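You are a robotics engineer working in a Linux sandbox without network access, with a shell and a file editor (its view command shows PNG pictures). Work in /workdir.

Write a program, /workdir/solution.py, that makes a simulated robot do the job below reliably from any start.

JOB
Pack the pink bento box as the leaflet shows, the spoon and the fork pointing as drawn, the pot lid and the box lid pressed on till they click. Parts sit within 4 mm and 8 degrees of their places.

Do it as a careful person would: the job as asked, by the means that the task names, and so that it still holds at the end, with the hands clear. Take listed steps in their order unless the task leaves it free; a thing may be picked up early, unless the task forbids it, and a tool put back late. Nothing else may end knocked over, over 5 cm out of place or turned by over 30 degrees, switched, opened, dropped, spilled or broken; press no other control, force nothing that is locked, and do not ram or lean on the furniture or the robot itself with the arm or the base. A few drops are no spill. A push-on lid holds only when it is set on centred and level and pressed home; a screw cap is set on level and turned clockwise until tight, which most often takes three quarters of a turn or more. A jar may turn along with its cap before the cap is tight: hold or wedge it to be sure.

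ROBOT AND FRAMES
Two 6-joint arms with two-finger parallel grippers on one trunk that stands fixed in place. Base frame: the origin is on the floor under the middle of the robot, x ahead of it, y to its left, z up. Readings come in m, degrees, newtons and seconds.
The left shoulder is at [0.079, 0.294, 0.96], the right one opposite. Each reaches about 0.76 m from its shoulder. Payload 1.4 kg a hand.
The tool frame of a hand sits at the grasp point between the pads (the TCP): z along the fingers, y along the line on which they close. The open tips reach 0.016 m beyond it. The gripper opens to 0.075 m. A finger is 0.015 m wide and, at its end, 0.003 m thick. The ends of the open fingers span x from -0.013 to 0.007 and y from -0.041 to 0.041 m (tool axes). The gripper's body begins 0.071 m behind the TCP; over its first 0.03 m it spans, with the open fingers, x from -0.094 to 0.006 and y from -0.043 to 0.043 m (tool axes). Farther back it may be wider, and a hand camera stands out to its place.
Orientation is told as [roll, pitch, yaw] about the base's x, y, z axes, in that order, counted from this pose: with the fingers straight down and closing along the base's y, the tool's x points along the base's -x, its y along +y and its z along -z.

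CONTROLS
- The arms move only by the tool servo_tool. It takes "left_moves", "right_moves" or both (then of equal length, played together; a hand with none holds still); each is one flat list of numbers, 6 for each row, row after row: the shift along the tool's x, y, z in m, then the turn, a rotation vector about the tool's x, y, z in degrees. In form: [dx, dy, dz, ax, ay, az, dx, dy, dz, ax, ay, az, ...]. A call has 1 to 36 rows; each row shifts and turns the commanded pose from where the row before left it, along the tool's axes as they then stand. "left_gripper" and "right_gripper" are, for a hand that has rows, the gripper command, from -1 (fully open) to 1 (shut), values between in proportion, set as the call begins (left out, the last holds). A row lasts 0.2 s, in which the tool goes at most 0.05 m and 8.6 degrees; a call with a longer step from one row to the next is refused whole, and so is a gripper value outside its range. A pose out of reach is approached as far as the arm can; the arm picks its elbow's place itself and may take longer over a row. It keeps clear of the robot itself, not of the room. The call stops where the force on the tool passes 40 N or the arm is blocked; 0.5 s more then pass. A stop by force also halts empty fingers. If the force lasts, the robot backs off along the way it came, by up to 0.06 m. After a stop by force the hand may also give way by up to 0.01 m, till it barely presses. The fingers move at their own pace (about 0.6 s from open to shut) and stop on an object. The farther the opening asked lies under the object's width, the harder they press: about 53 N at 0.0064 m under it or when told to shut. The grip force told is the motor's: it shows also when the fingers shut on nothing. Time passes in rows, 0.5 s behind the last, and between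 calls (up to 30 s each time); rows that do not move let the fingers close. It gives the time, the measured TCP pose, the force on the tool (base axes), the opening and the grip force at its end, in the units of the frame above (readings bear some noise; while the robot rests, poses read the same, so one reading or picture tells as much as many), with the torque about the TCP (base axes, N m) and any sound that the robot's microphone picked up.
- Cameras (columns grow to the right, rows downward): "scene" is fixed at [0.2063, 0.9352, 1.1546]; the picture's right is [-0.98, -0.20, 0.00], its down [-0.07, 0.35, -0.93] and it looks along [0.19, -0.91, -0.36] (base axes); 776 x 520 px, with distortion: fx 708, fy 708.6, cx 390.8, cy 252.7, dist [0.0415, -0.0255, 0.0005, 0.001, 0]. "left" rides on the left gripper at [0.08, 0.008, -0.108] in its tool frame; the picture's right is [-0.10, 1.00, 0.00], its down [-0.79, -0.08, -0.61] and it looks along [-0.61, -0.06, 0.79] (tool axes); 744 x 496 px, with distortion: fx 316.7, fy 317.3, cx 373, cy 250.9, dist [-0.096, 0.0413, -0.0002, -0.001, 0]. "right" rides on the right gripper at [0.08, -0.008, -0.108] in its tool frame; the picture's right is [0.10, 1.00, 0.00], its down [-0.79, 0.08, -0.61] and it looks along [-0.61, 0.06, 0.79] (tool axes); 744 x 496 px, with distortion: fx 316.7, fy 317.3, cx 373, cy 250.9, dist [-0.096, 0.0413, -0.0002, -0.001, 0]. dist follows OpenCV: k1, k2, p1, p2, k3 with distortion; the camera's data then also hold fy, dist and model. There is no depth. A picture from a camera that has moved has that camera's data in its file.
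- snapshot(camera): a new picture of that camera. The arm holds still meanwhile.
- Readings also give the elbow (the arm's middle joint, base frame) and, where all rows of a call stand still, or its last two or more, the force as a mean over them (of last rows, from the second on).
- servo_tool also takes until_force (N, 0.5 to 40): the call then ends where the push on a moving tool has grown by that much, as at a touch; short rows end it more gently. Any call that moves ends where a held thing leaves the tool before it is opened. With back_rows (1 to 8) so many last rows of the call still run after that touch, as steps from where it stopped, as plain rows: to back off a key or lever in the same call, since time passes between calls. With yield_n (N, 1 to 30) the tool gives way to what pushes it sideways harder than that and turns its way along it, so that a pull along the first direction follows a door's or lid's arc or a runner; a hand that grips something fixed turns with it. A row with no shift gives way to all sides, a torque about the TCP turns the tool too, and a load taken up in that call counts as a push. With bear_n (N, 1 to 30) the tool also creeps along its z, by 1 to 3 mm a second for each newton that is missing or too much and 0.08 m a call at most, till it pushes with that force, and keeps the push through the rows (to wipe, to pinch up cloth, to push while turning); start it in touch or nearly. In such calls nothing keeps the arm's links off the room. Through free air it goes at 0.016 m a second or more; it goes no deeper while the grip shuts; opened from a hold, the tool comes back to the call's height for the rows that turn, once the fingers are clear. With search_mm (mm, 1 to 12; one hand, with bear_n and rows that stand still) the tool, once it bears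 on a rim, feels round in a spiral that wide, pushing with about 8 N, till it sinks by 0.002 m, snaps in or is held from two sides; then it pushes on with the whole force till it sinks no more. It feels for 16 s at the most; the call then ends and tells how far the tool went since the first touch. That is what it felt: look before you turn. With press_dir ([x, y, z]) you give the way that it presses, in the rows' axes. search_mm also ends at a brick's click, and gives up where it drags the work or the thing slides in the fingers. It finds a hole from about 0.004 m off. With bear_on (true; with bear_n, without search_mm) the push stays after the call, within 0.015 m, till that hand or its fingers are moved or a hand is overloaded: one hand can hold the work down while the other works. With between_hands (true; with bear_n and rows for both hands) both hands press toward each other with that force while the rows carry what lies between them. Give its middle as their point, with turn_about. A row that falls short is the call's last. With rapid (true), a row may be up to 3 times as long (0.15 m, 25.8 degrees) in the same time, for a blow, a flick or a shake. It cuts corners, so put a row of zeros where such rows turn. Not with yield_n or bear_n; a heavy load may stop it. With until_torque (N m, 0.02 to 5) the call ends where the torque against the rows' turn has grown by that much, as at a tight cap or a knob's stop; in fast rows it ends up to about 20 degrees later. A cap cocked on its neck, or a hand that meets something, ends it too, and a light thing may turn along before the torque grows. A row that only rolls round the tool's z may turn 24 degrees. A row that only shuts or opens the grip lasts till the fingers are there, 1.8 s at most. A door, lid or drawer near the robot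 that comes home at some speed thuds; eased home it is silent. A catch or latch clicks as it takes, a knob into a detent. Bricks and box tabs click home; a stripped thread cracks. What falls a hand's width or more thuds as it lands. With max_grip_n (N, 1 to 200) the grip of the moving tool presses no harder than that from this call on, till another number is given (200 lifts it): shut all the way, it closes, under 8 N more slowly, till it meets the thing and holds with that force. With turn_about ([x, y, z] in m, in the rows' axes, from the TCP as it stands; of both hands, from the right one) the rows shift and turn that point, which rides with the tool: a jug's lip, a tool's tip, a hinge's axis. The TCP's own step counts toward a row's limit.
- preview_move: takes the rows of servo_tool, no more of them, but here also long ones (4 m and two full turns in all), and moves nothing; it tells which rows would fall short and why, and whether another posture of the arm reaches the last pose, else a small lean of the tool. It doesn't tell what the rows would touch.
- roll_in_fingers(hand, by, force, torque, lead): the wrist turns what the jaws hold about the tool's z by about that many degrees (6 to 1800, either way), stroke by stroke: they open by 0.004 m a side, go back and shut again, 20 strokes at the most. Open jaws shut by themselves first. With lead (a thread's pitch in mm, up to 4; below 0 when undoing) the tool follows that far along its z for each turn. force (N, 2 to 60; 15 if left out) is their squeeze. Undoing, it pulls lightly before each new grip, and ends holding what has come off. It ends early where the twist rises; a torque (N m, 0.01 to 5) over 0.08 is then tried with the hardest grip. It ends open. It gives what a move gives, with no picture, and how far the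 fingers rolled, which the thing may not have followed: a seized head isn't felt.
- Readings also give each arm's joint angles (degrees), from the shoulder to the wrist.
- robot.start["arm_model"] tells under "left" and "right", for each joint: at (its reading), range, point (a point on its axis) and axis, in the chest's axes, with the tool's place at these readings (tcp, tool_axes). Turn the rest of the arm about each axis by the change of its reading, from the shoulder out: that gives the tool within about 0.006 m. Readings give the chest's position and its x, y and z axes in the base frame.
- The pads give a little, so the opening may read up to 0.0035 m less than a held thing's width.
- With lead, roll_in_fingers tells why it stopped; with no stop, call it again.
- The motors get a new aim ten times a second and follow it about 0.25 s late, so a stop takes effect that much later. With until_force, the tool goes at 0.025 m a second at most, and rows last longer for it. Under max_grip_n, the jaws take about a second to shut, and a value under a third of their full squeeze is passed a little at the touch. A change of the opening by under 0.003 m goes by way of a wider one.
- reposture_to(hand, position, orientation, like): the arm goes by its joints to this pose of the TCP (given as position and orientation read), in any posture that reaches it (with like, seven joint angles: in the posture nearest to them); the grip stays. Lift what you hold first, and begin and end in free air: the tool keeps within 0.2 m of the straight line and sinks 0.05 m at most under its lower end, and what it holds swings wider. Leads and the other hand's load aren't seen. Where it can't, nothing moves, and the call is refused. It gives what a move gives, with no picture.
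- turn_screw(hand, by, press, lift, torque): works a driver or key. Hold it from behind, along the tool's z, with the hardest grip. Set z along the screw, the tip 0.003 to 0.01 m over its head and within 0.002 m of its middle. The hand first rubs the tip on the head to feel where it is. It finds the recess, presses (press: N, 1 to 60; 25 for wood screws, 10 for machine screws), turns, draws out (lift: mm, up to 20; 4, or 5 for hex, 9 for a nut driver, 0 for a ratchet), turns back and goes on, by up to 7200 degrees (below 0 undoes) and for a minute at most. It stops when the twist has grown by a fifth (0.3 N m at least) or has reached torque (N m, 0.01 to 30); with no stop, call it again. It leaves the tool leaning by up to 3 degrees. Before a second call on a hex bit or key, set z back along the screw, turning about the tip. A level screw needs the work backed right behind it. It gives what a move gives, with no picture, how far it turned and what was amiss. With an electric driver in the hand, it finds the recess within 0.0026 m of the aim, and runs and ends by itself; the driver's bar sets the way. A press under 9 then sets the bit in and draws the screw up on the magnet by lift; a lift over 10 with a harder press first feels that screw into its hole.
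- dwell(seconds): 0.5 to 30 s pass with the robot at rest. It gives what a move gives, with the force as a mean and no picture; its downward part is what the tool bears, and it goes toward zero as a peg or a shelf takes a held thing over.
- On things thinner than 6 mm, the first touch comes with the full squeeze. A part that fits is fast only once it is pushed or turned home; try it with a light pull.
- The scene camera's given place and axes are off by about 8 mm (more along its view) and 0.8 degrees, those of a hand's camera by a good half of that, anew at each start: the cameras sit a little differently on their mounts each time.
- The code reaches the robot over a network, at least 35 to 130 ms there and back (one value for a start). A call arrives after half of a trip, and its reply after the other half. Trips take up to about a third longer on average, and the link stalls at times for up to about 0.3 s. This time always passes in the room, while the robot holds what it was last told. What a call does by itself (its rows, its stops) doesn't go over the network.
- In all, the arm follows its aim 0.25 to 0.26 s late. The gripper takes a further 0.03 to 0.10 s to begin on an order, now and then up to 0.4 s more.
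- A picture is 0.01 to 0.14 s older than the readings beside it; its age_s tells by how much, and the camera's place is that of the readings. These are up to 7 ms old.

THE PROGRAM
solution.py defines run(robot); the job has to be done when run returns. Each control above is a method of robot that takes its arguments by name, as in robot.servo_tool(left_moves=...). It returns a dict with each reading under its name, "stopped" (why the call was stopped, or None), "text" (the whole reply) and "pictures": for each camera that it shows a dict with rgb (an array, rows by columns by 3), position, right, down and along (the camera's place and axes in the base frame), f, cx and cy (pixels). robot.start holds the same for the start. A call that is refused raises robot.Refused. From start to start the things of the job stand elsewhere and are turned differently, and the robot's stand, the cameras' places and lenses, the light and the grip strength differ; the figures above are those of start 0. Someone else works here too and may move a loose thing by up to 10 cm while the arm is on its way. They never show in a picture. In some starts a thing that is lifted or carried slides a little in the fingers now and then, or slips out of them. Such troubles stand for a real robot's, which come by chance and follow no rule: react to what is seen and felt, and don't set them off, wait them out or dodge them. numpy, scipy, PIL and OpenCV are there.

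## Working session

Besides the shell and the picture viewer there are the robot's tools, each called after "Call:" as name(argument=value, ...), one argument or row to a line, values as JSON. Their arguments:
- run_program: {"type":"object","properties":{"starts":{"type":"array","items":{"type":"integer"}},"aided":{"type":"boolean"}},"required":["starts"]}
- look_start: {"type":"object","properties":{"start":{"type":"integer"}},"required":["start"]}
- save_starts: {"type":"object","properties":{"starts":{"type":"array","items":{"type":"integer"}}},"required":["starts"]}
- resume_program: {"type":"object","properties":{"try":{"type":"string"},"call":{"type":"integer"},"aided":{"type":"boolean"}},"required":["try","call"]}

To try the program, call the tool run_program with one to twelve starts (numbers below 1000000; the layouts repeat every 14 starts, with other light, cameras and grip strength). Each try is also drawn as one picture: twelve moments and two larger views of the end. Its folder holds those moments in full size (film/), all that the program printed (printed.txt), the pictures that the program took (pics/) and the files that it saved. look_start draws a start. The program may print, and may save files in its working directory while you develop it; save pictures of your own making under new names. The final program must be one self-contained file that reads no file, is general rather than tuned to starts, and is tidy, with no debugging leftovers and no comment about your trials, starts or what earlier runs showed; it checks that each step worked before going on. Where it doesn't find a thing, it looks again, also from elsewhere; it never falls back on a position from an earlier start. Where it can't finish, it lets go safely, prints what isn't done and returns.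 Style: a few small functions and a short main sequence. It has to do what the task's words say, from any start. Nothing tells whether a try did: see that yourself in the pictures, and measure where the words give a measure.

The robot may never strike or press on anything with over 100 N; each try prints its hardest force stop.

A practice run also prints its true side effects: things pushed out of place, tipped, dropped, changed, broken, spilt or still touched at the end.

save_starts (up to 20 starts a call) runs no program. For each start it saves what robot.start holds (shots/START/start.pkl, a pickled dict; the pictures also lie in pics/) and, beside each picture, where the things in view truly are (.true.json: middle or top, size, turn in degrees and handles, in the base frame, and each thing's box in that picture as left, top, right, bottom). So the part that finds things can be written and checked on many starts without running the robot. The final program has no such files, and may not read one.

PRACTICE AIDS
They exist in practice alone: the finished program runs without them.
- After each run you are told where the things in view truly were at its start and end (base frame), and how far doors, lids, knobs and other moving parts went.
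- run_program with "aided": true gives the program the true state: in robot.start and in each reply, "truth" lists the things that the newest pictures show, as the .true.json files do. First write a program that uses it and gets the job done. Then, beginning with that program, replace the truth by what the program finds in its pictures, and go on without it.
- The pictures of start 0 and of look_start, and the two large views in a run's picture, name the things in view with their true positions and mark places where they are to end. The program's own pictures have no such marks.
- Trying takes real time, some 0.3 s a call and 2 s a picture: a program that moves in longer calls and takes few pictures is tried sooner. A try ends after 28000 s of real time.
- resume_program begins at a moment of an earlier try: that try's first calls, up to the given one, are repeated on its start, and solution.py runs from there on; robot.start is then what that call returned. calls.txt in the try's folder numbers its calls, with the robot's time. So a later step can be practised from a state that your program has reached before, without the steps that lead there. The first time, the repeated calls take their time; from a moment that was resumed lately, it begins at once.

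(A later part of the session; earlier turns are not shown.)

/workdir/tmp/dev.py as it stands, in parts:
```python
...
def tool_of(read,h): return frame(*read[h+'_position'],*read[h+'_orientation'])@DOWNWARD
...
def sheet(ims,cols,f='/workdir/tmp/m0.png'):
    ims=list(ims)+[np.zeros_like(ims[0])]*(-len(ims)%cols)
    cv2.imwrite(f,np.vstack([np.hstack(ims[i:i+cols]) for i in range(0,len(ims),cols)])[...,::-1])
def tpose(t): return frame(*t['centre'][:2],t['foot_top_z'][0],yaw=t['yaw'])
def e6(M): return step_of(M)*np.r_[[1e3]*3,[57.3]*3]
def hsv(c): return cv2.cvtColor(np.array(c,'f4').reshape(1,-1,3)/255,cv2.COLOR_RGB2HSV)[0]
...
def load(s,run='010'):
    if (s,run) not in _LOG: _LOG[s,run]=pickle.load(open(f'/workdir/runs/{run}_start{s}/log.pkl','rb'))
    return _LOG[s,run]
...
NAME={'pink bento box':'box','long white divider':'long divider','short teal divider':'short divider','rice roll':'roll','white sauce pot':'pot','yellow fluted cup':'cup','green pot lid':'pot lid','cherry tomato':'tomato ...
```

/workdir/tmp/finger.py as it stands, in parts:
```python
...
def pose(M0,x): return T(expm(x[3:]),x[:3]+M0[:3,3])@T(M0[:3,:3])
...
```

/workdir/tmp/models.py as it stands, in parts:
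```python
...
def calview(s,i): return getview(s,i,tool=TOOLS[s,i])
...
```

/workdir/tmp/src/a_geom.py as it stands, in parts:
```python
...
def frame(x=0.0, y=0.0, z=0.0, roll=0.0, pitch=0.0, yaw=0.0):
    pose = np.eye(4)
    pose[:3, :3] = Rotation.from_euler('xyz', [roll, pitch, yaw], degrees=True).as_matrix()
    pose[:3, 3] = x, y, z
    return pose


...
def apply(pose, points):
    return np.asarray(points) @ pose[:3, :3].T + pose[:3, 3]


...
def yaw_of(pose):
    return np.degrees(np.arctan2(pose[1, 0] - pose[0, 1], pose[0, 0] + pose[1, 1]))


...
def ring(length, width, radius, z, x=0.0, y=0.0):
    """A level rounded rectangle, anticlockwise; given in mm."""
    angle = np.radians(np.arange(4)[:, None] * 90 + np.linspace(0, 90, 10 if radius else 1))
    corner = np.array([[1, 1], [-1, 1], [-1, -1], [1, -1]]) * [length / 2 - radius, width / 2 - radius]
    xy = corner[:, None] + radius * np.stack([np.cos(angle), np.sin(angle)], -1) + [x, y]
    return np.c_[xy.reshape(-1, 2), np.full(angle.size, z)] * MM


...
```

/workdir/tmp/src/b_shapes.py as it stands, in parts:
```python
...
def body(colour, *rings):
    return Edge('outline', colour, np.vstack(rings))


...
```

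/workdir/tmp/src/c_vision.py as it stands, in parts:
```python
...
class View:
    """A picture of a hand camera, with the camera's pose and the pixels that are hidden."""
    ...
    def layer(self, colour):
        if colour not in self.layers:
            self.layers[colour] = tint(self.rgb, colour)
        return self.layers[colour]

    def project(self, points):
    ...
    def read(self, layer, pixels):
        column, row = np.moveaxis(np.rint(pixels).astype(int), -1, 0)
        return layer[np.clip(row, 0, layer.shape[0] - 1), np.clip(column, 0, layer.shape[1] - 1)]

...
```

View /workdir/tmp/m0.png

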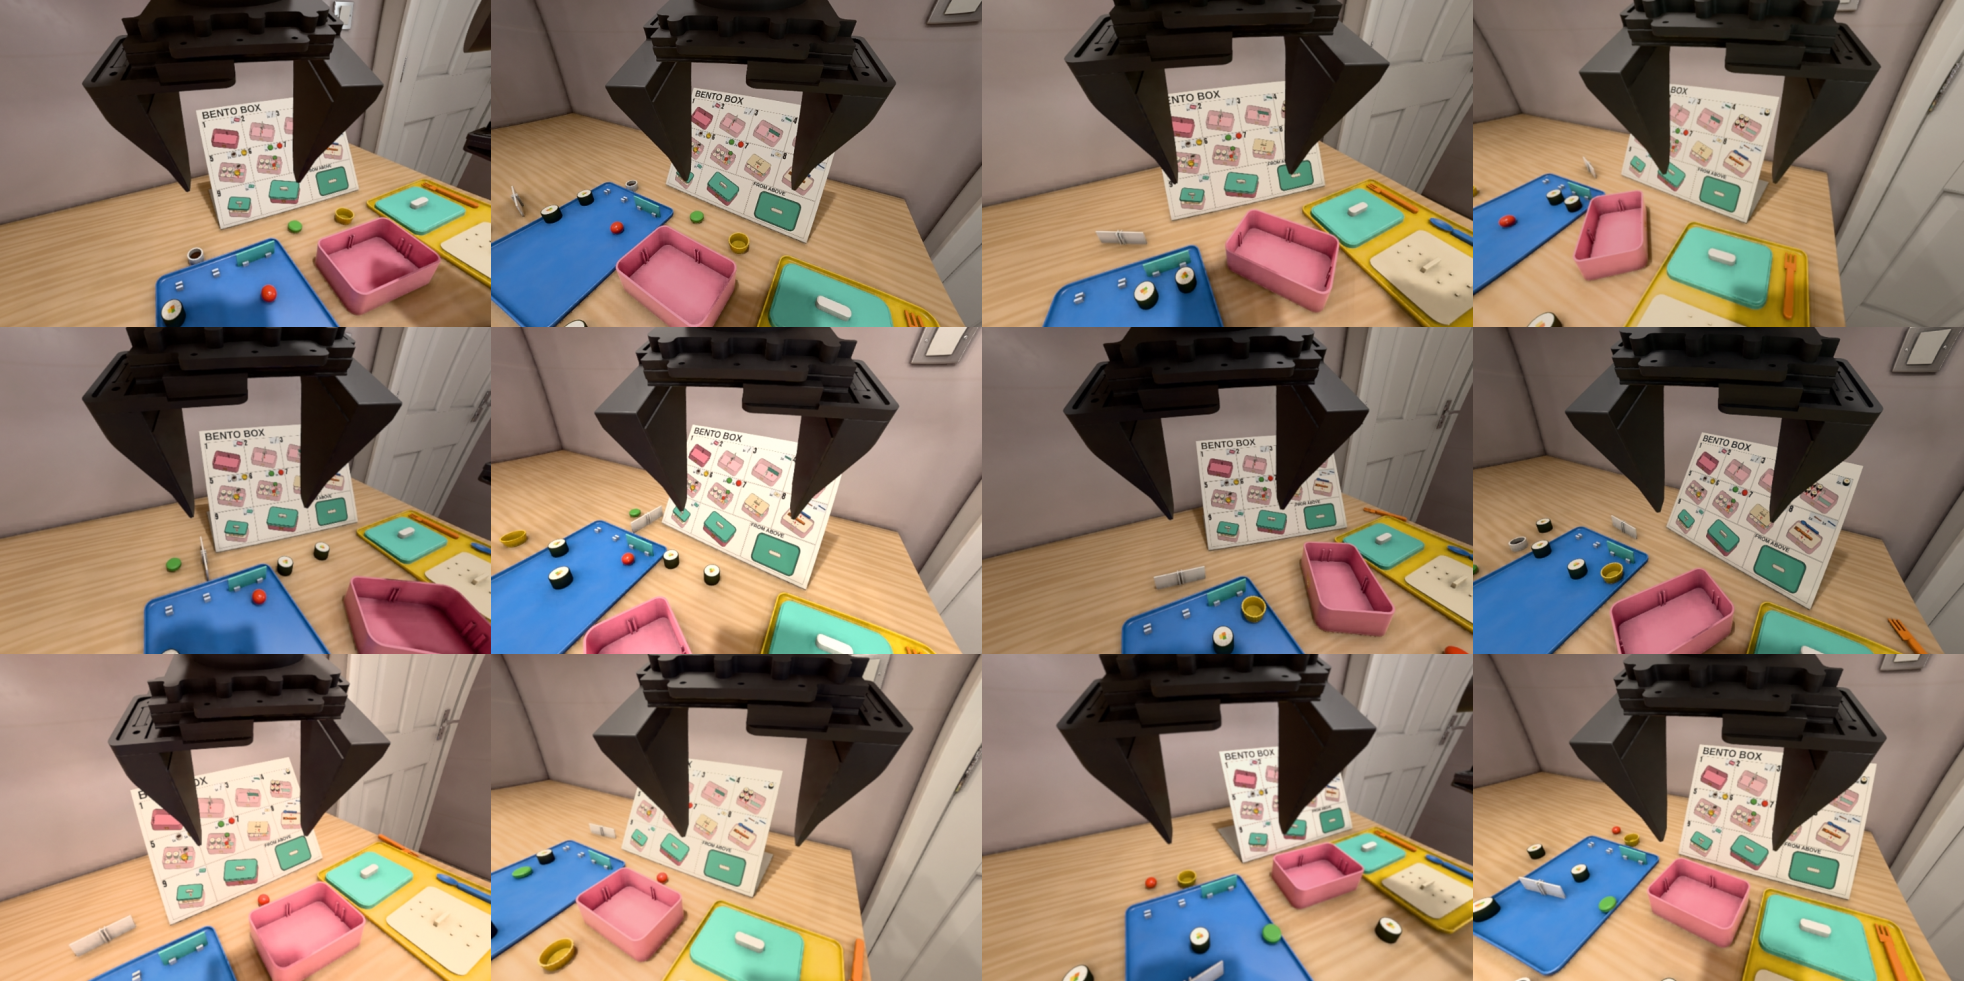

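```bash
cd /workdir/tmp; cat > t3.py <<'E'
from models import *
ims=[]
for s,i,pts in ((16,8,[(172,200),(315,261)]),(17,8,[(1667-1473,531-327),(1813-1473,607-327)]),(16,4,[(214,551-327),(357,522-327)])):
    v=calview(s,i)
    u=np.array([743,495])-np.array(pts)/.66
    r=cv2.undistortPoints(u[None].astype(float),np.array([[v.focal[0],0,v.centre[0]],[0,v.focal[1],v.centre[1]],[0,0,1]]),v.dist)[0]
    d=np.c_[r,[1,1]]@v.pose[:3,:3].T;P=v.pose[:3,3]+d*((TABLE-v.pose[2,3])/d[:,2])[:,None];print(P,norm(P[1]-P[0]))
    g=frame(*P.mean(0),yaw=np.degrees(np.arctan2(*(P[1]-P[0])[1::-1])))
    sheetE=[body('white',apply(frame(roll=63),ring(420,297,0,0,y=148.5)))]
    f=fit(v,sheetE,g,[.01,.01,.002,.02,.01,.05],12);print(e6(inv(g)@f.pose),f.score,f.seen)
    U,V=np.meshgrid(np.arange(-230,230,.7),np.arange(310,-10,-.7))
    uv=v.project(apply(f.pose@frame(roll=63),np.stack([U,V,0*U],-1)*MM)).astype('f4')
    im=cv2.remap(np.clip(v.rgb,0,255).astype('u1'),uv,None,cv2.INTER_CUBIC);ims.append(im)
    m=(cv2.remap(v.layer('teal').astype('f4'),uv,None,1)>.5)&(U>70)&(U<205)&(V<100)&(V>5);print(U[m].min(),U[m].max(),V[m].min(),V[m].max())
sheet(ims,3)
E
python t3.py
```

```text
Traceback (most recent call last):
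  File "/workdir/tmp/t3.py", line 7, in <module>
    d=np.c_[r,[1,1]]@v.pose[:3,:3].T;P=v.pose[:3,3]+d*((TABLE-v.pose[2,3])/d[:,2])[:,None];print(P,norm(P[1]-P[0]))
      ~~~~~^^^^^^^^^
ValueError: all the input array dimensions except for the concatenation axis must match exactly, but along dimension 0, the array at index 0 has size 1 and the array at index 1 has size 2
```

View /workdir/tmp/m0.png

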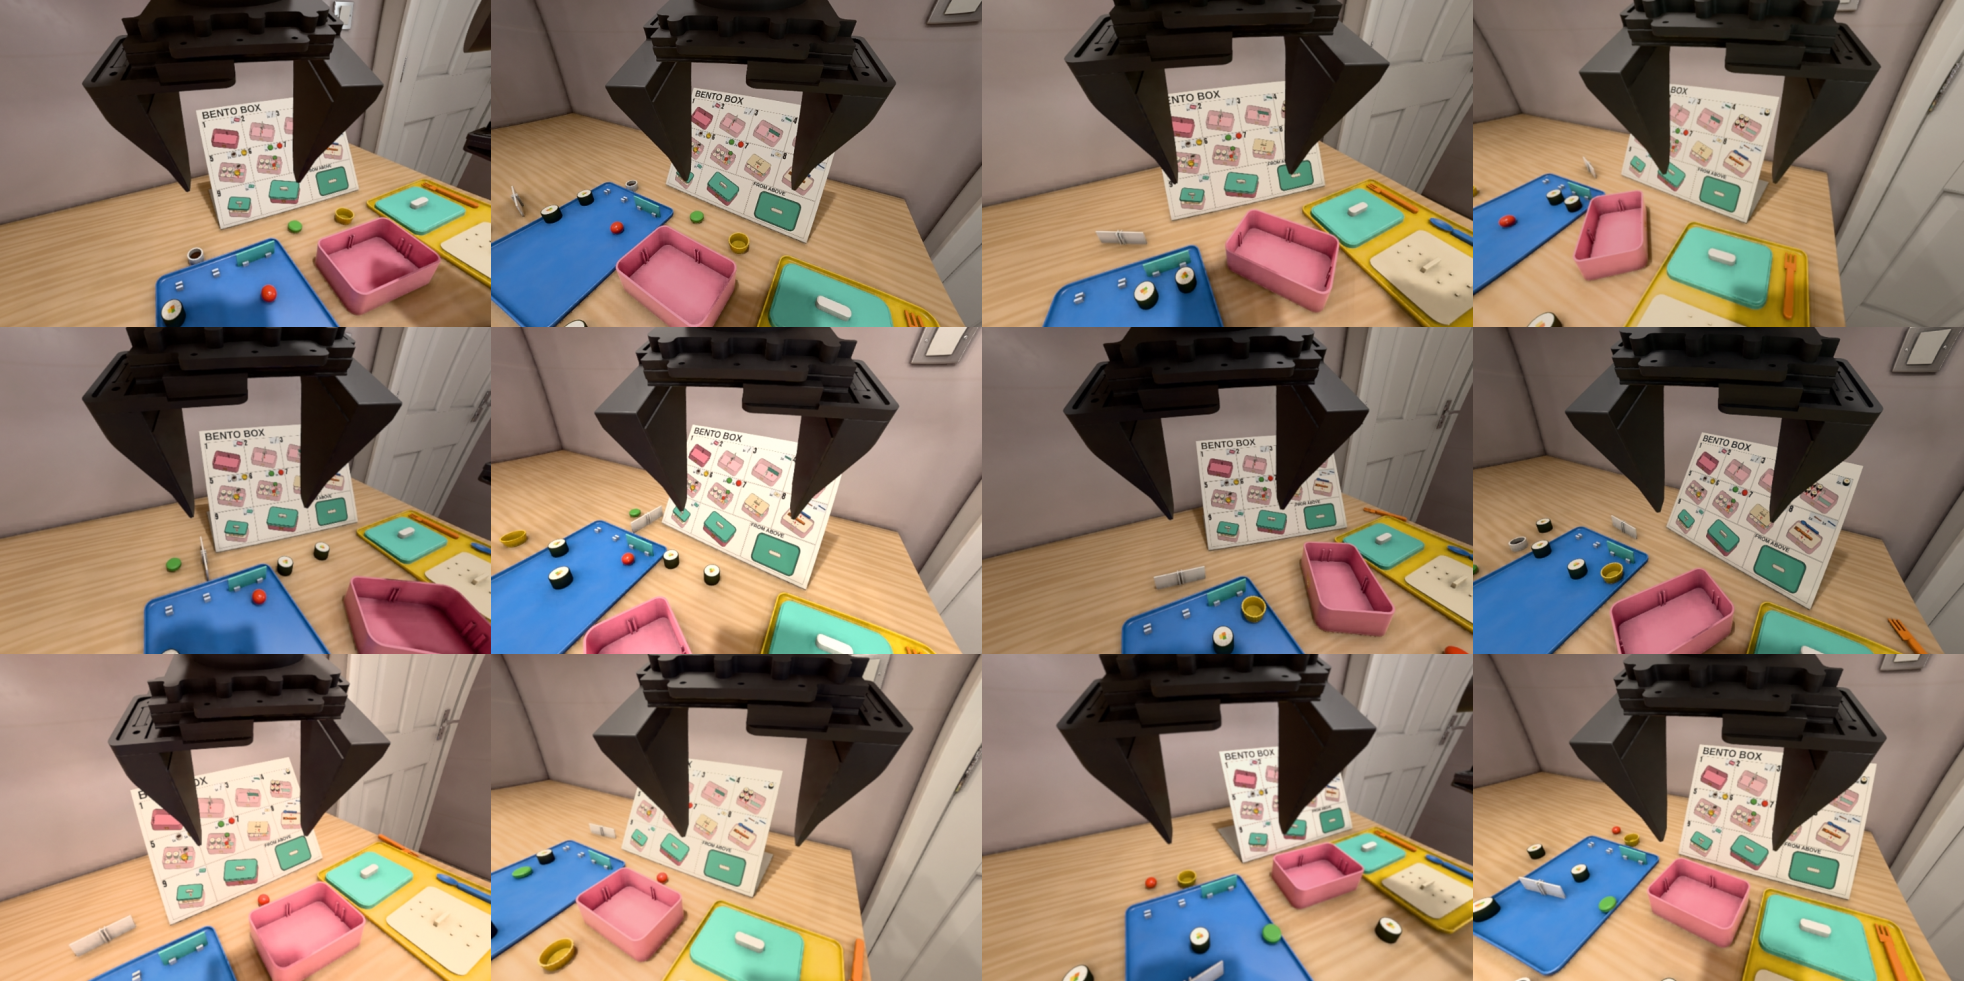

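```bash
cd /workdir/tmp; sed -i 's/v.dist)\[0\]/v.dist).reshape(-1,2)/' t3.py; rm m0.png; python t3.py
```

```text
[[ 0.69  0.13  0.74]
 [ 0.66 -0.27  0.74]] 0.4034613185727925
[-8.41  2.39  2.9   0.33  0.16 -2.55] 0.7374665417133053 0.6366666666666667
75.19999999999504 175.9999999999934 11.800000000004843 81.10000000000372
[[ 0.73  0.09  0.74]
 [ 0.65 -0.32  0.74]] 0.4090735644776486
[-9.24  0.4  -0.54 -2.67  0.52 -2.16] 0.5741370593231531 0.8966666666666666
73.09999999999508 175.29999999999342 11.800000000004843 81.10000000000372
[[ 0.71  0.15  0.74]
 [ 0.65 -0.26  0.74]] 0.4227552731781679
[ 1.52 -4.07  2.04 -1.4  -0.    1.19] 0.6019311517016406 0.8113879003558719
75.19999999999504 176.6999999999934 11.100000000004854 79.00000000000375
```

```bash
cd /workdir/tmp; cat cal3.py; echo ------; cat cal.py | head -50; echo -----; cat finger.py; echo ----; cat base2.py; echo; cat exp.py
```

```text
from cal import *
X,k=solve(range(14,20),np.r_[[.02]*3,[.05]*3,[.02]*3,[.002]*3,[.002]*3],.2)
out={}
for s in range(14,20):
    for i,l in enumerate(load(s)):
        h=l['cam'];o=dict(tool=tool_of(l['read'],h));a,P,A=posture(BASE[h],o['tool']);tcp=o['tool'][:3,3]
        o['J']=np.vstack([np.cross(A,tcp-P).T,A.T]);com=apply(o['tool'],[-.03,0,-.11])
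        tq=lambda c,n:np.array([np.cross(c-P[j],-UP)@A[j] if j<n else 0 for j in range(6)])
        o['g']=np.array([tq(P[2],2),tq(P[3],3),tq(com,6)]);out[s,i]=true_tool(o,X[s,h],k)
pickle.dump(out,open('tools.pkl','wb'))
------
from models import *
from scipy.optimize import least_squares
O=[o for o in pickle.load(open('obs.pkl','rb')) if 'lid' not in o['name']]
BASE={'left':np.array([.06,.3,.96]),'right':np.array([.06,-.3,.96])}
for o in O:
    a,P,A=posture(BASE[o['h']],o['tool']);tcp=o['tool'][:3,3]
    o['J']=np.vstack([np.cross(A,tcp-P).T,A.T]);o['a']=a
    com=apply(o['tool'],[-.03,0,-.11])
    # gravity torque of unit masses at elbow, knuckle, hand
    tq=lambda c,n:np.array([np.cross(c-P[j],-UP)@A[j] if j<n else 0 for j in range(6)])
    o['g']=np.array([tq(P[2],2),tq(P[3],3),tq(com,6)])
    C=o['cov']*4+np.diag(np.r_[[.0007]*3,[.003]*3]**2);o['W']=np.linalg.cholesky(inv(C)).T
def true_tool(o,x,k):
    dq=x[:6]+k[:6]*(o['g'].T@[.6,.8,1.0]);d=o['J']@dq;M=o['tool'].copy()
    M[:3,:3]=cv2.Rodrigues(d[3:])[0]@M[:3,:3];M[:3,3]+=d[:3]+x[6:9];return M@motion(x[9:15])
def solve(S,sig,ksig):
    arms=[(s,h) for s in S for h in BASE];objs=sorted({(o['s'],o['name']) for o in O if o['s'] in S});OO=[o for o in O if o['s'] in S]
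    def res(z):
        k=z[:6];X=z[6:6+15*len(arms)].reshape(-1,15);Y=z[6+15*len(arms):].reshape(-1,4);r=[]
        for o in OO:
            y=Y[objs.index((o['s'],o['name']))];e=step_of(inv(true_tool(o,X[arms.index((o['s'],o['h']))],k)@o['rel'])@o['truth']@frame(*y[:3],yaw=y[3]));o['e']=e;r.append(o['W']@e)
        return np.r_[np.concatenate(r),(X/sig).ravel(),(Y/[.0005,.0005,.0005,.5]).ravel(),k/ksig]
    z=np.zeros(6+15*len(arms)+4*len(objs))
    from scipy.sparse import lil_matrix
    n=len(res(z));Sp=lil_matrix((n,len(z)));Sp[:,:6]=1
    for j,o in enumerate(OO):
        a=6+15*arms.index((o['s'],o['h']));b=6+15*len(arms)+4*objs.index((o['s'],o['name']));Sp[6*j:6*j+6,a:a+15]=1;Sp[6*j:6*j+6,b:b+4]=1
    for j in range(len(z)-6):Sp[6*len(OO)+j,6+j]=1
    xs=np.r_[np.minimum(ksig*np.ones(6),.01),np.tile(np.minimum(sig,.01),len(arms)),np.tile([.0005,.0005,.0005,.5],len(objs))]
    so=least_squares(res,z,jac_sparsity=Sp,loss='soft_l1',x_scale=xs,max_nfev=25);res(so.x)
    E=np.array([o['e'] for o in OO])*np.r_[[1e3]*3,[57.3]*3]
    print('cost',so.cost,'mad',np.median(abs(E),0)*1.48,'k deg/m',so.x[:6]*57.3)
    return dict(zip(arms,so.x[6:6+15*len(arms)].reshape(-1,15))),so.x[:6]
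if __name__=='__main__':
    U=np.r_[[57.3]*6,[1e3]*6,[57.3]*3]
    mode=sys.argv[1]
    sig=dict(a=np.r_[[.05]*6,[1e-5]*9],b=np.r_[[.05]*6,[.01]*6,[.05]*3])[mode]
    X,k=solve(range(14,20),sig,.2)
    for a in X: print(a,X[a]*U)
    pickle.dump((X,k),open(f'cal_{mode}.pkl','wb'))
-----
import sys;sys.path.insert(0,'tmp')
from vis import *
from scipy.optimize import least_squares
from scipy.sparse import lil_matrix
def mount(h):
    s=1 if h=='left' else -1
    al=np.array([-0.609,-0.06*s,0.791]);ri=np.array([-0.0977*s,0.9952,0])
    R=Rot.from_matrix(np.c_[ri,np.cross(al,ri),al]).as_matrix()
    return T(R,(0.08,0.008*s,-0.108))
def search(g,uv,n,k):
    s=np.arange(-k-1,k+1.01,0.5)
    p=uv[:,None]+n[:,None]*s[None,:,None]
    v=cv2.remap(g,p[...,0].astype('f4'),p[...,1].astype('f4'),cv2.INTER_CUBIC,borderMode=cv2.BORDER_REPLICATE)
    d=(v[:,2:]-v[:,:-2]);ins=np.concatenate([np.repeat(v[:,:1],4,1),v[:,:-6]],1)
    sc=np.minimum(d,25)*(ins<75)*np.exp(-0.5*(s[1:-1]/k)**2)+0.2*d*(ins<75)
    i=np.clip(sc.argmax(1),1,d.shape[1]-2);r=np.arange(len(i))
    for _ in range(2): i=np.clip(i+np.sign(d[r,i+1]-d[r,i-1]).astype(int)*(np.maximum(d[r,i+1],d[r,i-1])>d[r,i]),1,d.shape[1]-2)
    a,b,c=d[r,i-1],d[r,i],d[r,i+1]
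    off=s[1:-1][i]+0.5*np.clip(0.5*(a-c)/np.minimum(a-2*b+c,-1e-6),-1,1)
    return uv+n*off[:,None],sc.max(1)>6
# vertices of the +y finger (y from the pad)
V0=np.array([[.006,.020,-.045],[.006,.005,.001],[.006,.002,.016],[.006,0,.016],[-.005,0,.016],[-.03,0.001,-.014]])
def samples(V,w,side,outer=True):
    P=[];D=[]
    for a,b,us in ((0,1,np.linspace(.25,.92,10)),(1,2,np.linspace(.15,.85,5)),(2,3,[.5]),(3,4,[.3,.5,.7]),(4,5,np.linspace(.1,1,10))):
        for u in us:P.append(V[a]*(1-u)+V[b]*u);D.append(V[b]-V[a])
    P=np.array(P)+[0,w/2,0];D=np.array(D)
    return P*[1,side,1],D*[1,side,1]*side
def pts(V,w):
    a=samples(V,w,1);b=samples(V,w,-1);return np.vstack([a[0],b[0]]),np.vstack([a[1],b[1]])
def pose(M0,x): return T(expm(x[3:]),x[:3]+M0[:3,3])@T(M0[:3,:3])
def project(c,M,V,w):
    P,D=pts(V,w);Mi=inv(M);uv=c.proj(ap(Mi,P));t=c.proj(ap(Mi,P+1e-3*D))-uv;t/=np.linalg.norm(t,axis=1)[:,None]
    return uv,np.c_[t[:,1],-t[:,0]]*-1
if __name__=='__main__':
    views=[]
    for s in range(34):
        st=pickle.load(open(f'shots/{s}/start.pkl','rb'))
        for h in('left','right'): views.append([Cam(st['pictures'][h]),(s,h),0.075])
    for l in pickle.load(open('runs/007_start13/log.pkl','rb')):
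        if l['tag']=='grip' and l['read'][l['cam']+'_gripper_width']>0.05: views.append([Cam(l['pic']),(13,l['cam']),l['read'][l['cam']+'_gripper_width']])
        elif l['tag']=='grip' and l['read'][l['cam']+'_gripper_width']>0.005: views.append([Cam(l['pic']),(13,l['cam']),l['read'][l['cam']+'_gripper_width']])
    keys=sorted({v[1] for v in views});X={k:np.zeros(6) for k in keys};V=V0.copy()
    for v in views: v.append(cv2.GaussianBlur(v[0].rgb.max(2).astype('f4'),(0,0),0.6))
    # coarse
    rng=np.random.default_rng(0)
    for c,k,w,g in views[:68]:
        best=None;M0=mount(k[1]);dark=cv2.GaussianBlur((g<70).astype('f4'),(0,0),1.5)
        for dz in np.arange(-.02,.021,.003):
            uv,n=project(c,pose(M0,np.r_[M0[:3,2]*dz,0,0,0]),V,w)
            ker=np.zeros(g.shape,'f4')
            for p,sg in((uv-3*n,1),(uv+3*n,-1)):
                p=p.round().astype(int);np.add.at(ker,(p[:,1],p[:,0]),sg)
            r=cv2.matchTemplate(dark,ker[50:-50,50:-50],cv2.TM_CCORR);j=np.unravel_index(r.argmax(),r.shape)
            if best is None or r.max()>best[0]:best=(r.max(),dz,j)
        _,dz,j=best;X[k][:3]=M0[:3,2]*dz-(M0[:3,0]*(j[1]-50)+M0[:3,1]*(j[0]-50))*(0.135-dz)/317
    for it,kk in enumerate((8,6,4,3,2,2)):
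        obs=[]
        for c,k,w,g in views:
            uv,n=project(c,pose(mount(k[1]),X[k]),V,w);e,ok=search(g,uv,n,kk)
            if w<0.05: # the pad edge is the silhouette when nearly shut
                m=np.ones(len(ok),bool);m[16:29]=False;m[45:]=False;ok&=m
            obs.append((e,n,ok))
        def unpack(z):
            Vv=z[:18].reshape(6,3);return Vv,{k:z[18+6*i:24+6*i] for i,k in enumerate(keys)}
        def res(z):
            Vv,Xx=unpack(z);r=[]
            for (c,k,w,g),(e,n,ok) in zip(views,obs):
                d=((project(c,pose(mount(k[1]),Xx[k]),Vv,w)[0]-e)*n).sum(1)*ok/0.4
                r.append(np.sign(d)*np.sqrt(2*np.log1p(d*d/2)))
            r.append((z[18:].reshape(-1,6)/np.array([.006]*3+[.012]*3)).ravel())
            r.append(((Vv-V0)/0.01).ravel());r.append([(Vv[3,2]-.016)/1e-4,(Vv[2,2]-.016)/1e-4,(Vv[4,2]-.016)/1e-4,(Vv[0,2]+.045)/1e-4,(Vv[5,2]+.014)/1e-4,(Vv[2,0]-Vv[3,0])/1e-4,Vv[3,1]/1e-4,Vv[4,1]/1e-4])
            return np.concatenate(r)
        z=np.r_[V.ravel(),np.concatenate([X[k] for k in keys])];n0=len(res(z));S=lil_matrix((n0,len(z)));m=58
        S[:,:18]=1
        for i,v in enumerate(views):j=keys.index(v[1]);S[i*m:(i+1)*m,18+6*j:24+6*j]=1
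        for j in range(len(keys)*6):S[len(views)*m+j,18+j]=1
        so=least_squares(res,z,jac_sparsity=S,x_scale=1e-3,max_nfev=12);V,X=unpack(so.x);print(it,so.cost,np.median(np.abs(so.fun[:len(views)*m]))*0.4)
    print((V*1e3).round(2));A=np.array([X[k] for k in keys]);print(A.mean(0)*[1e3,1e3,1e3,57,57,57],A.std(0)*[1e3,1e3,1e3,57,57,57],np.abs(A).max(0)*[1e3,1e3,1e3,57,57,57])
    pickle.dump((V,X),open('tmp/finger.pkl','wb'))
    ims=[]
    for c,k,w,g in views[0:40:5]+views[68:72]:
        ims.append(draw(c,inv(pose(mount(k[1]),X[k])),[pts(V,w)[0]],2)[::-1,::-1][300:660,400:1100])
    save(np.vstack([np.hstack(ims[i:i+3]) for i in range(0,12,3)]),rot=False)
----
import cv2, time, pickle
def rows(p0,Ra,p1,Rb,step=0.04,ang=8.0):
    rv=Rot.from_matrix(Ra.T@Rb).as_rotvec()
    n=max(1,int(np.ceil(max(np.linalg.norm(p1-p0)/step,np.degrees(np.linalg.norm(rv))/ang))))
    out=[];R=Ra
    for i in range(n):
        out.append(np.r_[R.T@(p1-p0)/n,np.degrees(rv)/n]);R=R@Rot.from_rotvec(rv/n).as_matrix()
    return out
def ori(yaw,tilt): return rpy([0,-tilt,yaw])
class A:
    def __init__(s,robot):
        s.r=robot; s.last=robot.start; s.log=[]
        try: s.K={h:Kin(robot.start,h) for h in('left','right')}
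        except KeyError: s.K=None
    def pose(s,h): return np.array(s.last[h+'_position']),rpy(s.last[h+'_orientation'])
    def q(s,h): return np.radians(s.last[h+'_joint angles'])[J]
    def send(s,h,rw,**k):
        for i in range(0,len(rw),36):
            s.last=s.r.servo_tool(**{h+'_moves':[float(x) for x in np.concatenate(rw[i:i+36])]},**k)
        return s.last
    def go(s,h,p,R,step=0.04,quiet=False,**k):
        p0,Ra=s.pose(h)
        s.send(h,rows(p0,Ra,np.array(p,float),R,step),**k)
        if not quiet: print('go',h,np.round(p,4),np.round(torpy(R),1),'->',s.last[h+'_position'],s.last[h+'_orientation'],s.last[h+'_contact_force'],s.last['stopped'],s.last['time'])
        return s.last
    def goj(s,h,p,R):
        q0=s.q(h);q1,e=s.K[h].ik(np.array(p,float),R,q0,0.02)
        if e>2e-3: print('unreachable',h,np.round(p,3),np.round(torpy(R)),e); return False
        pa,Ra=s.K[h].fk(q0);rw=[]
        n=max(1,int(np.abs(q1-q0).max()/0.1)+1)
        for i in range(1,n+1):
            pb,Rb=s.K[h].fk(q0+(q1-q0)*i/n); rw+=rows(pa,Ra,pb,Rb,0.048,8.4);pa,Ra=pb,Rb
        s.send(h,rw)
        print('goj',h,np.round(p,4),np.round(torpy(R),1),'->',s.last[h+'_position'],s.last[h+'_orientation'],s.last[h+'_contact_force'],s.last['stopped'],s.last['time'])
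        return True
    def snap(s,c,tag=''):
        r=s.r.snapshot(camera=c)
        s.log.append(dict(tag=tag,cam=c,pic=r['pictures'][c],read={k:v for k,v in s.last.items() if k not in('pictures','text','truth')},truth=r.get('truth')))
        return r
    def save(s): pickle.dump(s.log,open('log.pkl','wb'))

def run(robot):
    a=A(robot);T={}
    for h in('left','right'):
        a.log.append(dict(tag='start',cam=h,pic=robot.start['pictures'][h],read={k:v for k,v in robot.start.items() if k not in('pictures','text','truth')},truth=robot.start.get('truth')))
    def add(r):
        for t in r.get('truth') or []: T[(t['name'],round(t['centre'][0],2),round(t['centre'][1],2))]=t
    add(robot.start)
    rng=np.random.default_rng(int(abs(robot.start['left_position'][0])*1e5))
    park={'left':([.22,.36,1.0],ori(20,10)),'right':([.22,-.36,1.0],ori(-20,10))}
    for h,s in(('left',1),('right',-1)):
        for p,R in(([.22,.33*s,1.03],ori(0,8)),([.43,.36*s,1.05],ori(8*s,25)),([.43,.18*s,1.05],ori(-18*s,25)),([.26,.12*s,1.03],ori(-25*s,10))):
            if a.goj(h,p,R): add(a.snap(h,'survey'))
        a.goj(h,*park[h])
    for h,s in(('left',1),('right',-1)):
        base=np.array([.06,.3*s])
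        things=[t for t in T.values() if 'tray' not in t['name'] and 'leaflet' not in t['name'] and (t['centre'][1]*s>0 or 'box' in t['name'])]
        things.sort(key=lambda t:-t['centre'][1]*s)
        for t in things:
          for rep in range(4 if 'box' in t['name'] else 1):
            c=np.array(t['centre']);d=c[:2]-base;rad=np.degrees(np.arctan2(d[1],d[0]))
            if t['size'][0]>1.4*t['size'][1] and 'box' not in t['name']: yaws=[rad+(t['yaw']-rad+90)%180-90,rad]
            else: yaws=[rad+rng.uniform(-70,70),rad]
            back=rng.choice([.035,.07]) if 'box' not in t['name'] else rng.uniform(.08,.2)
            done=False
            for yaw in yaws:
                for tilt in (rng.uniform(5,25),30,40,50):
                    R=ori(yaw,tilt);p=c+[0,0,t['size'][2]/2]-R[:,2]*back
                    if 'box' in t['name']: p=p-R[:,0]*.02
                    p[2]=max(p[2],.80 if tilt<35 else .825)
                    if any('box' in u['name'] and np.hypot(*(p-u['centre'])[:2])<.2 for u in T.values()): p[2]=max(p[2],.84)
                    hi=p-R[:,2]*.05;hi[2]=max(hi[2],.88)
                    if a.K[h].ik(p,R,a.q(h),.03)[1]<1e-3 and a.K[h].ik(hi,R,a.q(h),.03)[1]<1e-3:
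                        a.goj(h,hi,R);a.go(h,p,R,quiet=True);a.snap(h,t['name']);a.go(h,hi,R,quiet=True);done=True;break
                if done:break
        a.goj(h,*park[h])
    a.save()
```

```bash
cd /workdir/tmp; cat > t3.py <<'E'
from models import *
st=pickle.load(open('/workdir/shots/0/start.pkl','rb'));p=st['pictures']['scene']
M=np.eye(4);M[:3,:3]=np.c_[p['right'],p['down'],p['along']];M[:3,3]=p['position'];v=View(p,M)
im=cv2.resize((255*(v.rgb/255)**.5).astype('u1'),None,fx=4,fy=4,interpolation=cv2.INTER_CUBIC)
T=tool_of(st,'left')
for x in range(-100,101,20):
  for z in range(-180,21,20):
    u=(v.project(apply(T,np.array([x,0,z])*MM))+.5)*4;cv2.circle(im,tuple(u.astype(int)),3 if x and z else 5,(255,0,0),-1)
cv2.imwrite('m0.png',im[:800,1000:2300,::-1])
E
python t3.py
```

```text
(no output)
```

View /workdir/tmp/m0.png

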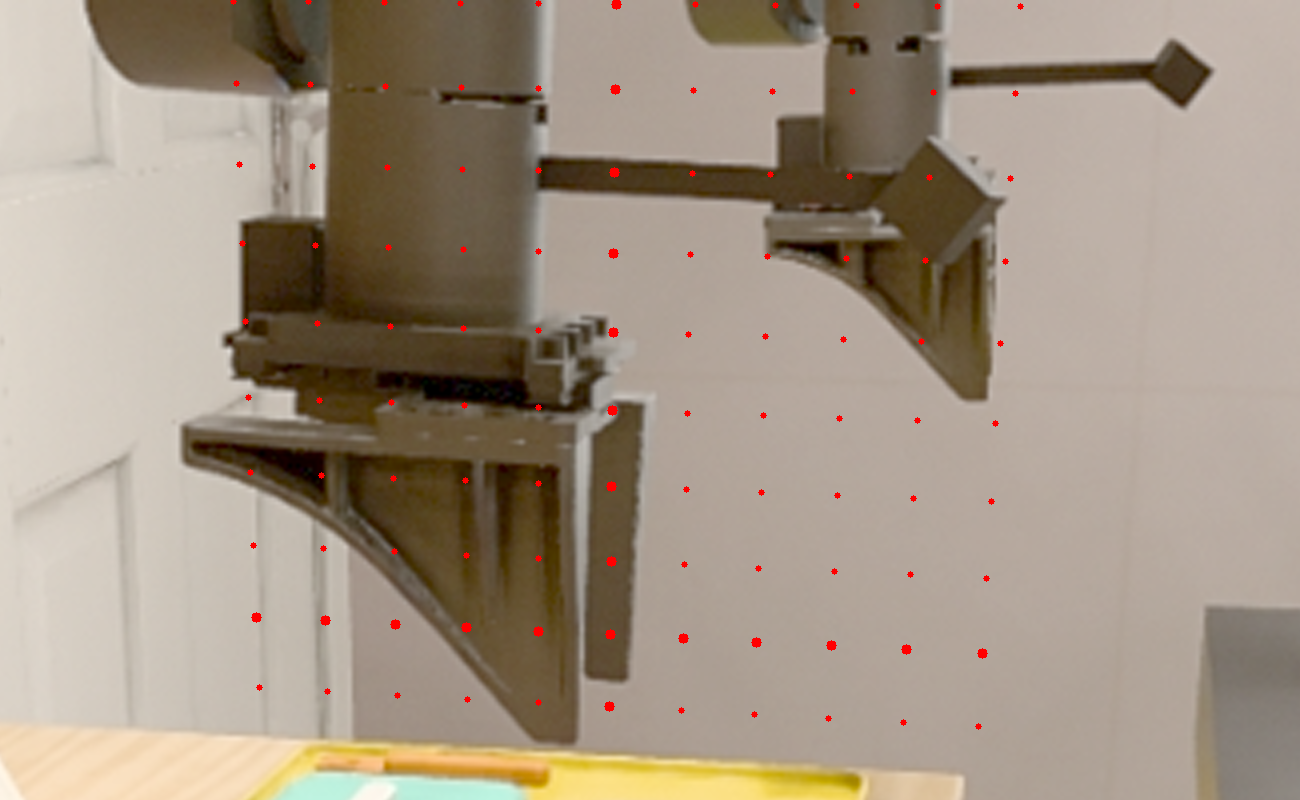

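```bash
cd /workdir/tmp; cat > t3.py <<'E'
from models import *
D=sum([pickle.load(open(f'det{s}.pkl','rb')) for s in (14,17)],[])
for nm in('fork','spoon'):
  for s in range(14,20):
    print(nm,s,{(tuple(t['centre'][:2]),t['yaw']) for l in load(s)[:10] for t in l['truth'] if NAME[t['name']]==nm})
    print('    ',[(r[1],round(yaw_of(r[10])),round(r[6]),round(float(r[4]),2),round(float(r[5]),1)) for r in D if r[0]==s and r[2]==nm and r[6]<30])
E
python t3.py
```

```text
fork 14 {((0.544, -0.443), -180.0)}
     [(4, 2, 7, 0.81, 1.0), (4, -180, 7, 0.81, 1.0), (7, -180, 2, 0.84, 1.0), (7, 3, 1, 0.58, 1.0), (7, -179, 25, 0.54, 1.0), (9, -179, 3, 0.79, 1.0), (9, 1, 3, 0.6, 1.0), (9, -180, 29, 0.47, 1.0)]
fork 15 {((0.555, -0.279), -177.0)}
     [(2, 5, 6, 0.71, 1.0), (2, -177, 5, 0.69, 1.0), (2, 10, 29, 0.59, 1.0), (4, 5, 6, 0.71, 1.0), (4, -174, 6, 0.76, 1.0), (4, -172, 26, 0.49, 1.0), (6, -178, 4, 0.77, 1.0), (6, 7, 2, 0.54, 1.0), (6, -178, 8, 0.77, 1.0), (7, -178, 4, 0.82, 1.0), (7, 4, 2, 0.52, 1.0), (7, -178, 27, 0.45, 1.0), (8, -177, 3, 0.82, 1.0), (8, 8, 2, 0.56, 1.0), (9, -177, 3, 0.83, 1.0), (9, 6, 3, 0.53, 1.0), (9, -177, 10, 0.66, 1.0), (9, 4, 29, 0.47, 1.0)]
fork 16 {((0.544, -0.443), -180.0)}
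     [(4, 2, 3, 0.8, 1.0), (4, -179, 3, 0.8, 1.0), (4, -175, 24, 0.55, 1.0), (6, 3, 12, 0.71, 0.5), (6, -178, 8, 0.7, 0.7), (6, 4, 29, 0.64, 0.5), (6, 180, 25, 0.59, 0.6), (7, -180, 2, 0.84, 1.0), (7, 3, 2, 0.58, 1.0), (7, -179, 26, 0.51, 1.0), (9, -179, 2, 0.78, 1.0), (9, 1, 1, 0.61, 1.0)]
fork 17 {((0.634, -0.481), -159.0)}
     [(2, -148, 8, 0.78, 0.9), (2, 30, 7, 0.77, 0.8), (2, -146, 28, 0.46, 1.0), (4, -152, 9, 0.84, 1.0), (4, 27, 8, 0.87, 1.0), (7, -158, 1, 0.87, 1.0), (7, 20, 1, 0.7, 1.0), (8, -155, 7, 0.77, 0.5), (8, 23, 5, 0.85, 0.3), (9, 28, 9, 0.91, 0.3), (9, -152, 7, 0.81, 0.6), (9, -151, 29, 0.4, 0.8)]
fork 18 {((0.582, -0.347), -10.0)}
     [(2, 173, 2, 0.7, 1.0), (2, -9, 2, 0.72, 1.0), (4, 173, 0, 0.66, 1.0), (4, -9, 2, 0.72, 1.0), (6, -10, 3, 0.81, 1.0), (6, 166, 4, 0.54, 1.0), (6, -10, 4, 0.78, 1.0), (7, -10, 3, 0.82, 1.0), (7, 172, 4, 0.53, 1.0), (8, -10, 0, 0.88, 0.5), (8, 174, 3, 0.45, 0.7), (8, -10, 26, 0.4, 0.8), (9, -10, 3, 0.73, 1.0), (9, 166, 2, 0.54, 1.0)]
fork 19 {((0.594, -0.443), -180.0)}
     [(2, -1, 7, 0.76, 0.9), (2, -180, 9, 0.75, 0.9), (2, -177, 16, 0.51, 1.0), (4, 0, 3, 0.78, 1.0), (4, -180, 3, 0.78, 1.0), (6, -179, 2, 0.74, 1.0), (6, 2, 3, 0.59, 1.0), (6, -179, 6, 0.71, 1.0), (7, -180, 4, 0.84, 1.0), (7, 3, 4, 0.58, 1.0), (7, -179, 28, 0.49, 1.0), (8, 1, 6, 0.73, 0.6), (8, -179, 3, 0.72, 0.8), (9, -179, 2, 0.82, 1.0), (9, 1, 3, 0.61, 1.0), (9, -179, 28, 0.47, 1.0)]
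spoon 14 {((0.344, -0.1), -99.0)}
     [(2, -99, 1, 0.92, 1.0), (2, 81, 3, 0.67, 1.0), (5, -99, 2, 0.92, 1.0), (5, 83, 1, 0.69, 1.0), (6, -99, 1, 0.91, 1.0), (6, 83, 1, 0.65, 1.0), (9, -99, 1, 0.95, 1.0), (9, 83, 1, 0.61, 1.0)]
spoon 15 {((0.409, -0.286), -177.0)}
     [(6, -178, 4, 0.91, 1.0), (9, -177, 3, 0.93, 1.0), (9, 6, 2, 0.57, 1.0)]
spoon 16 {((0.398, -0.443), -180.0)}
     [(5, -179, 11, 0.95, 1.0), (5, -2, 9, 0.87, 1.0), (6, 180, 3, 0.9, 0.8)]
spoon 17 {((0.398, -0.443), -180.0)}
     [(5, -179, 9, 0.95, 1.0), (5, 0, 10, 0.82, 1.0), (6, -180, 3, 0.91, 0.9)]
spoon 18 {((0.398, -0.293), -180.0)}
     [(6, -180, 4, 0.91, 1.0), (6, 1, 3, 0.54, 1.0), (9, -180, 5, 0.91, 0.9)]
spoon 19 {((0.448, -0.443), -180.0)}
     [(9, -180, 4, 0.9, 1.0), (9, 0, 2, 0.48, 1.0)]
```

```bash
cd /workdir/tmp; cat > t3.py <<'E'
from models import *
ims=[]
for s in range(14,20):
    t=[t for l in load(s) for t in l['truth'] if 'pink' in t['name']][0];B=tpose(t)
    for side in(0,180):
        c=[]
        for i,l in enumerate(load(s)):
            if l['tag']!='survey':continue
            v=calview(s,i);M=B@frame(yaw=side);eye=(inv(M)@v.pose)[:3,3]-[0,-.058,.03]
            if v.read(v.free,v.project(apply(M,[0,-.058,.03]))):c.append((-eye[1]/norm(eye)**2,i))
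        for q,i in (sorted(c)[::-1]+[(0,2)]*2)[:2]:
            v=calview(s,i);M=fit(v,KINDS['box'].edges,B,[.005,.005,.003,.01,.01,.05]).pose@frame(yaw=side)
            U,V=np.meshgrid(np.arange(-60,60,.5),np.arange(60,0,-.5));uv=v.project(apply(M,np.stack([U,0*U-58,V],-1)*MM)).astype('f4')
            im=cv2.remap(np.clip(v.rgb,0,255).astype('u1'),uv,None,cv2.INTER_CUBIC);cv2.putText(im,f'{s} {side} {q:.1f}',(3,12),0,.4,(255,255,255));ims.append(im)
            if side==0 and q>.3: print(s,i,hsv([im[55:65,115:125].mean((0,1)),im[55:65,55:65].mean((0,1))]).round(2).tolist())
sheet(ims,4)
E
rm m0.png; python t3.py
```

```text
15 7 [[28.889999389648438, 0.6600000262260437, 0.6600000262260437], [11.680000305175781, 0.5, 0.6399999856948853]]
17 4 [[26.229999542236328, 0.6399999856948853, 0.5299999713897705], [12.9399995803833, 0.5199999809265137, 0.5699999928474426]]
```

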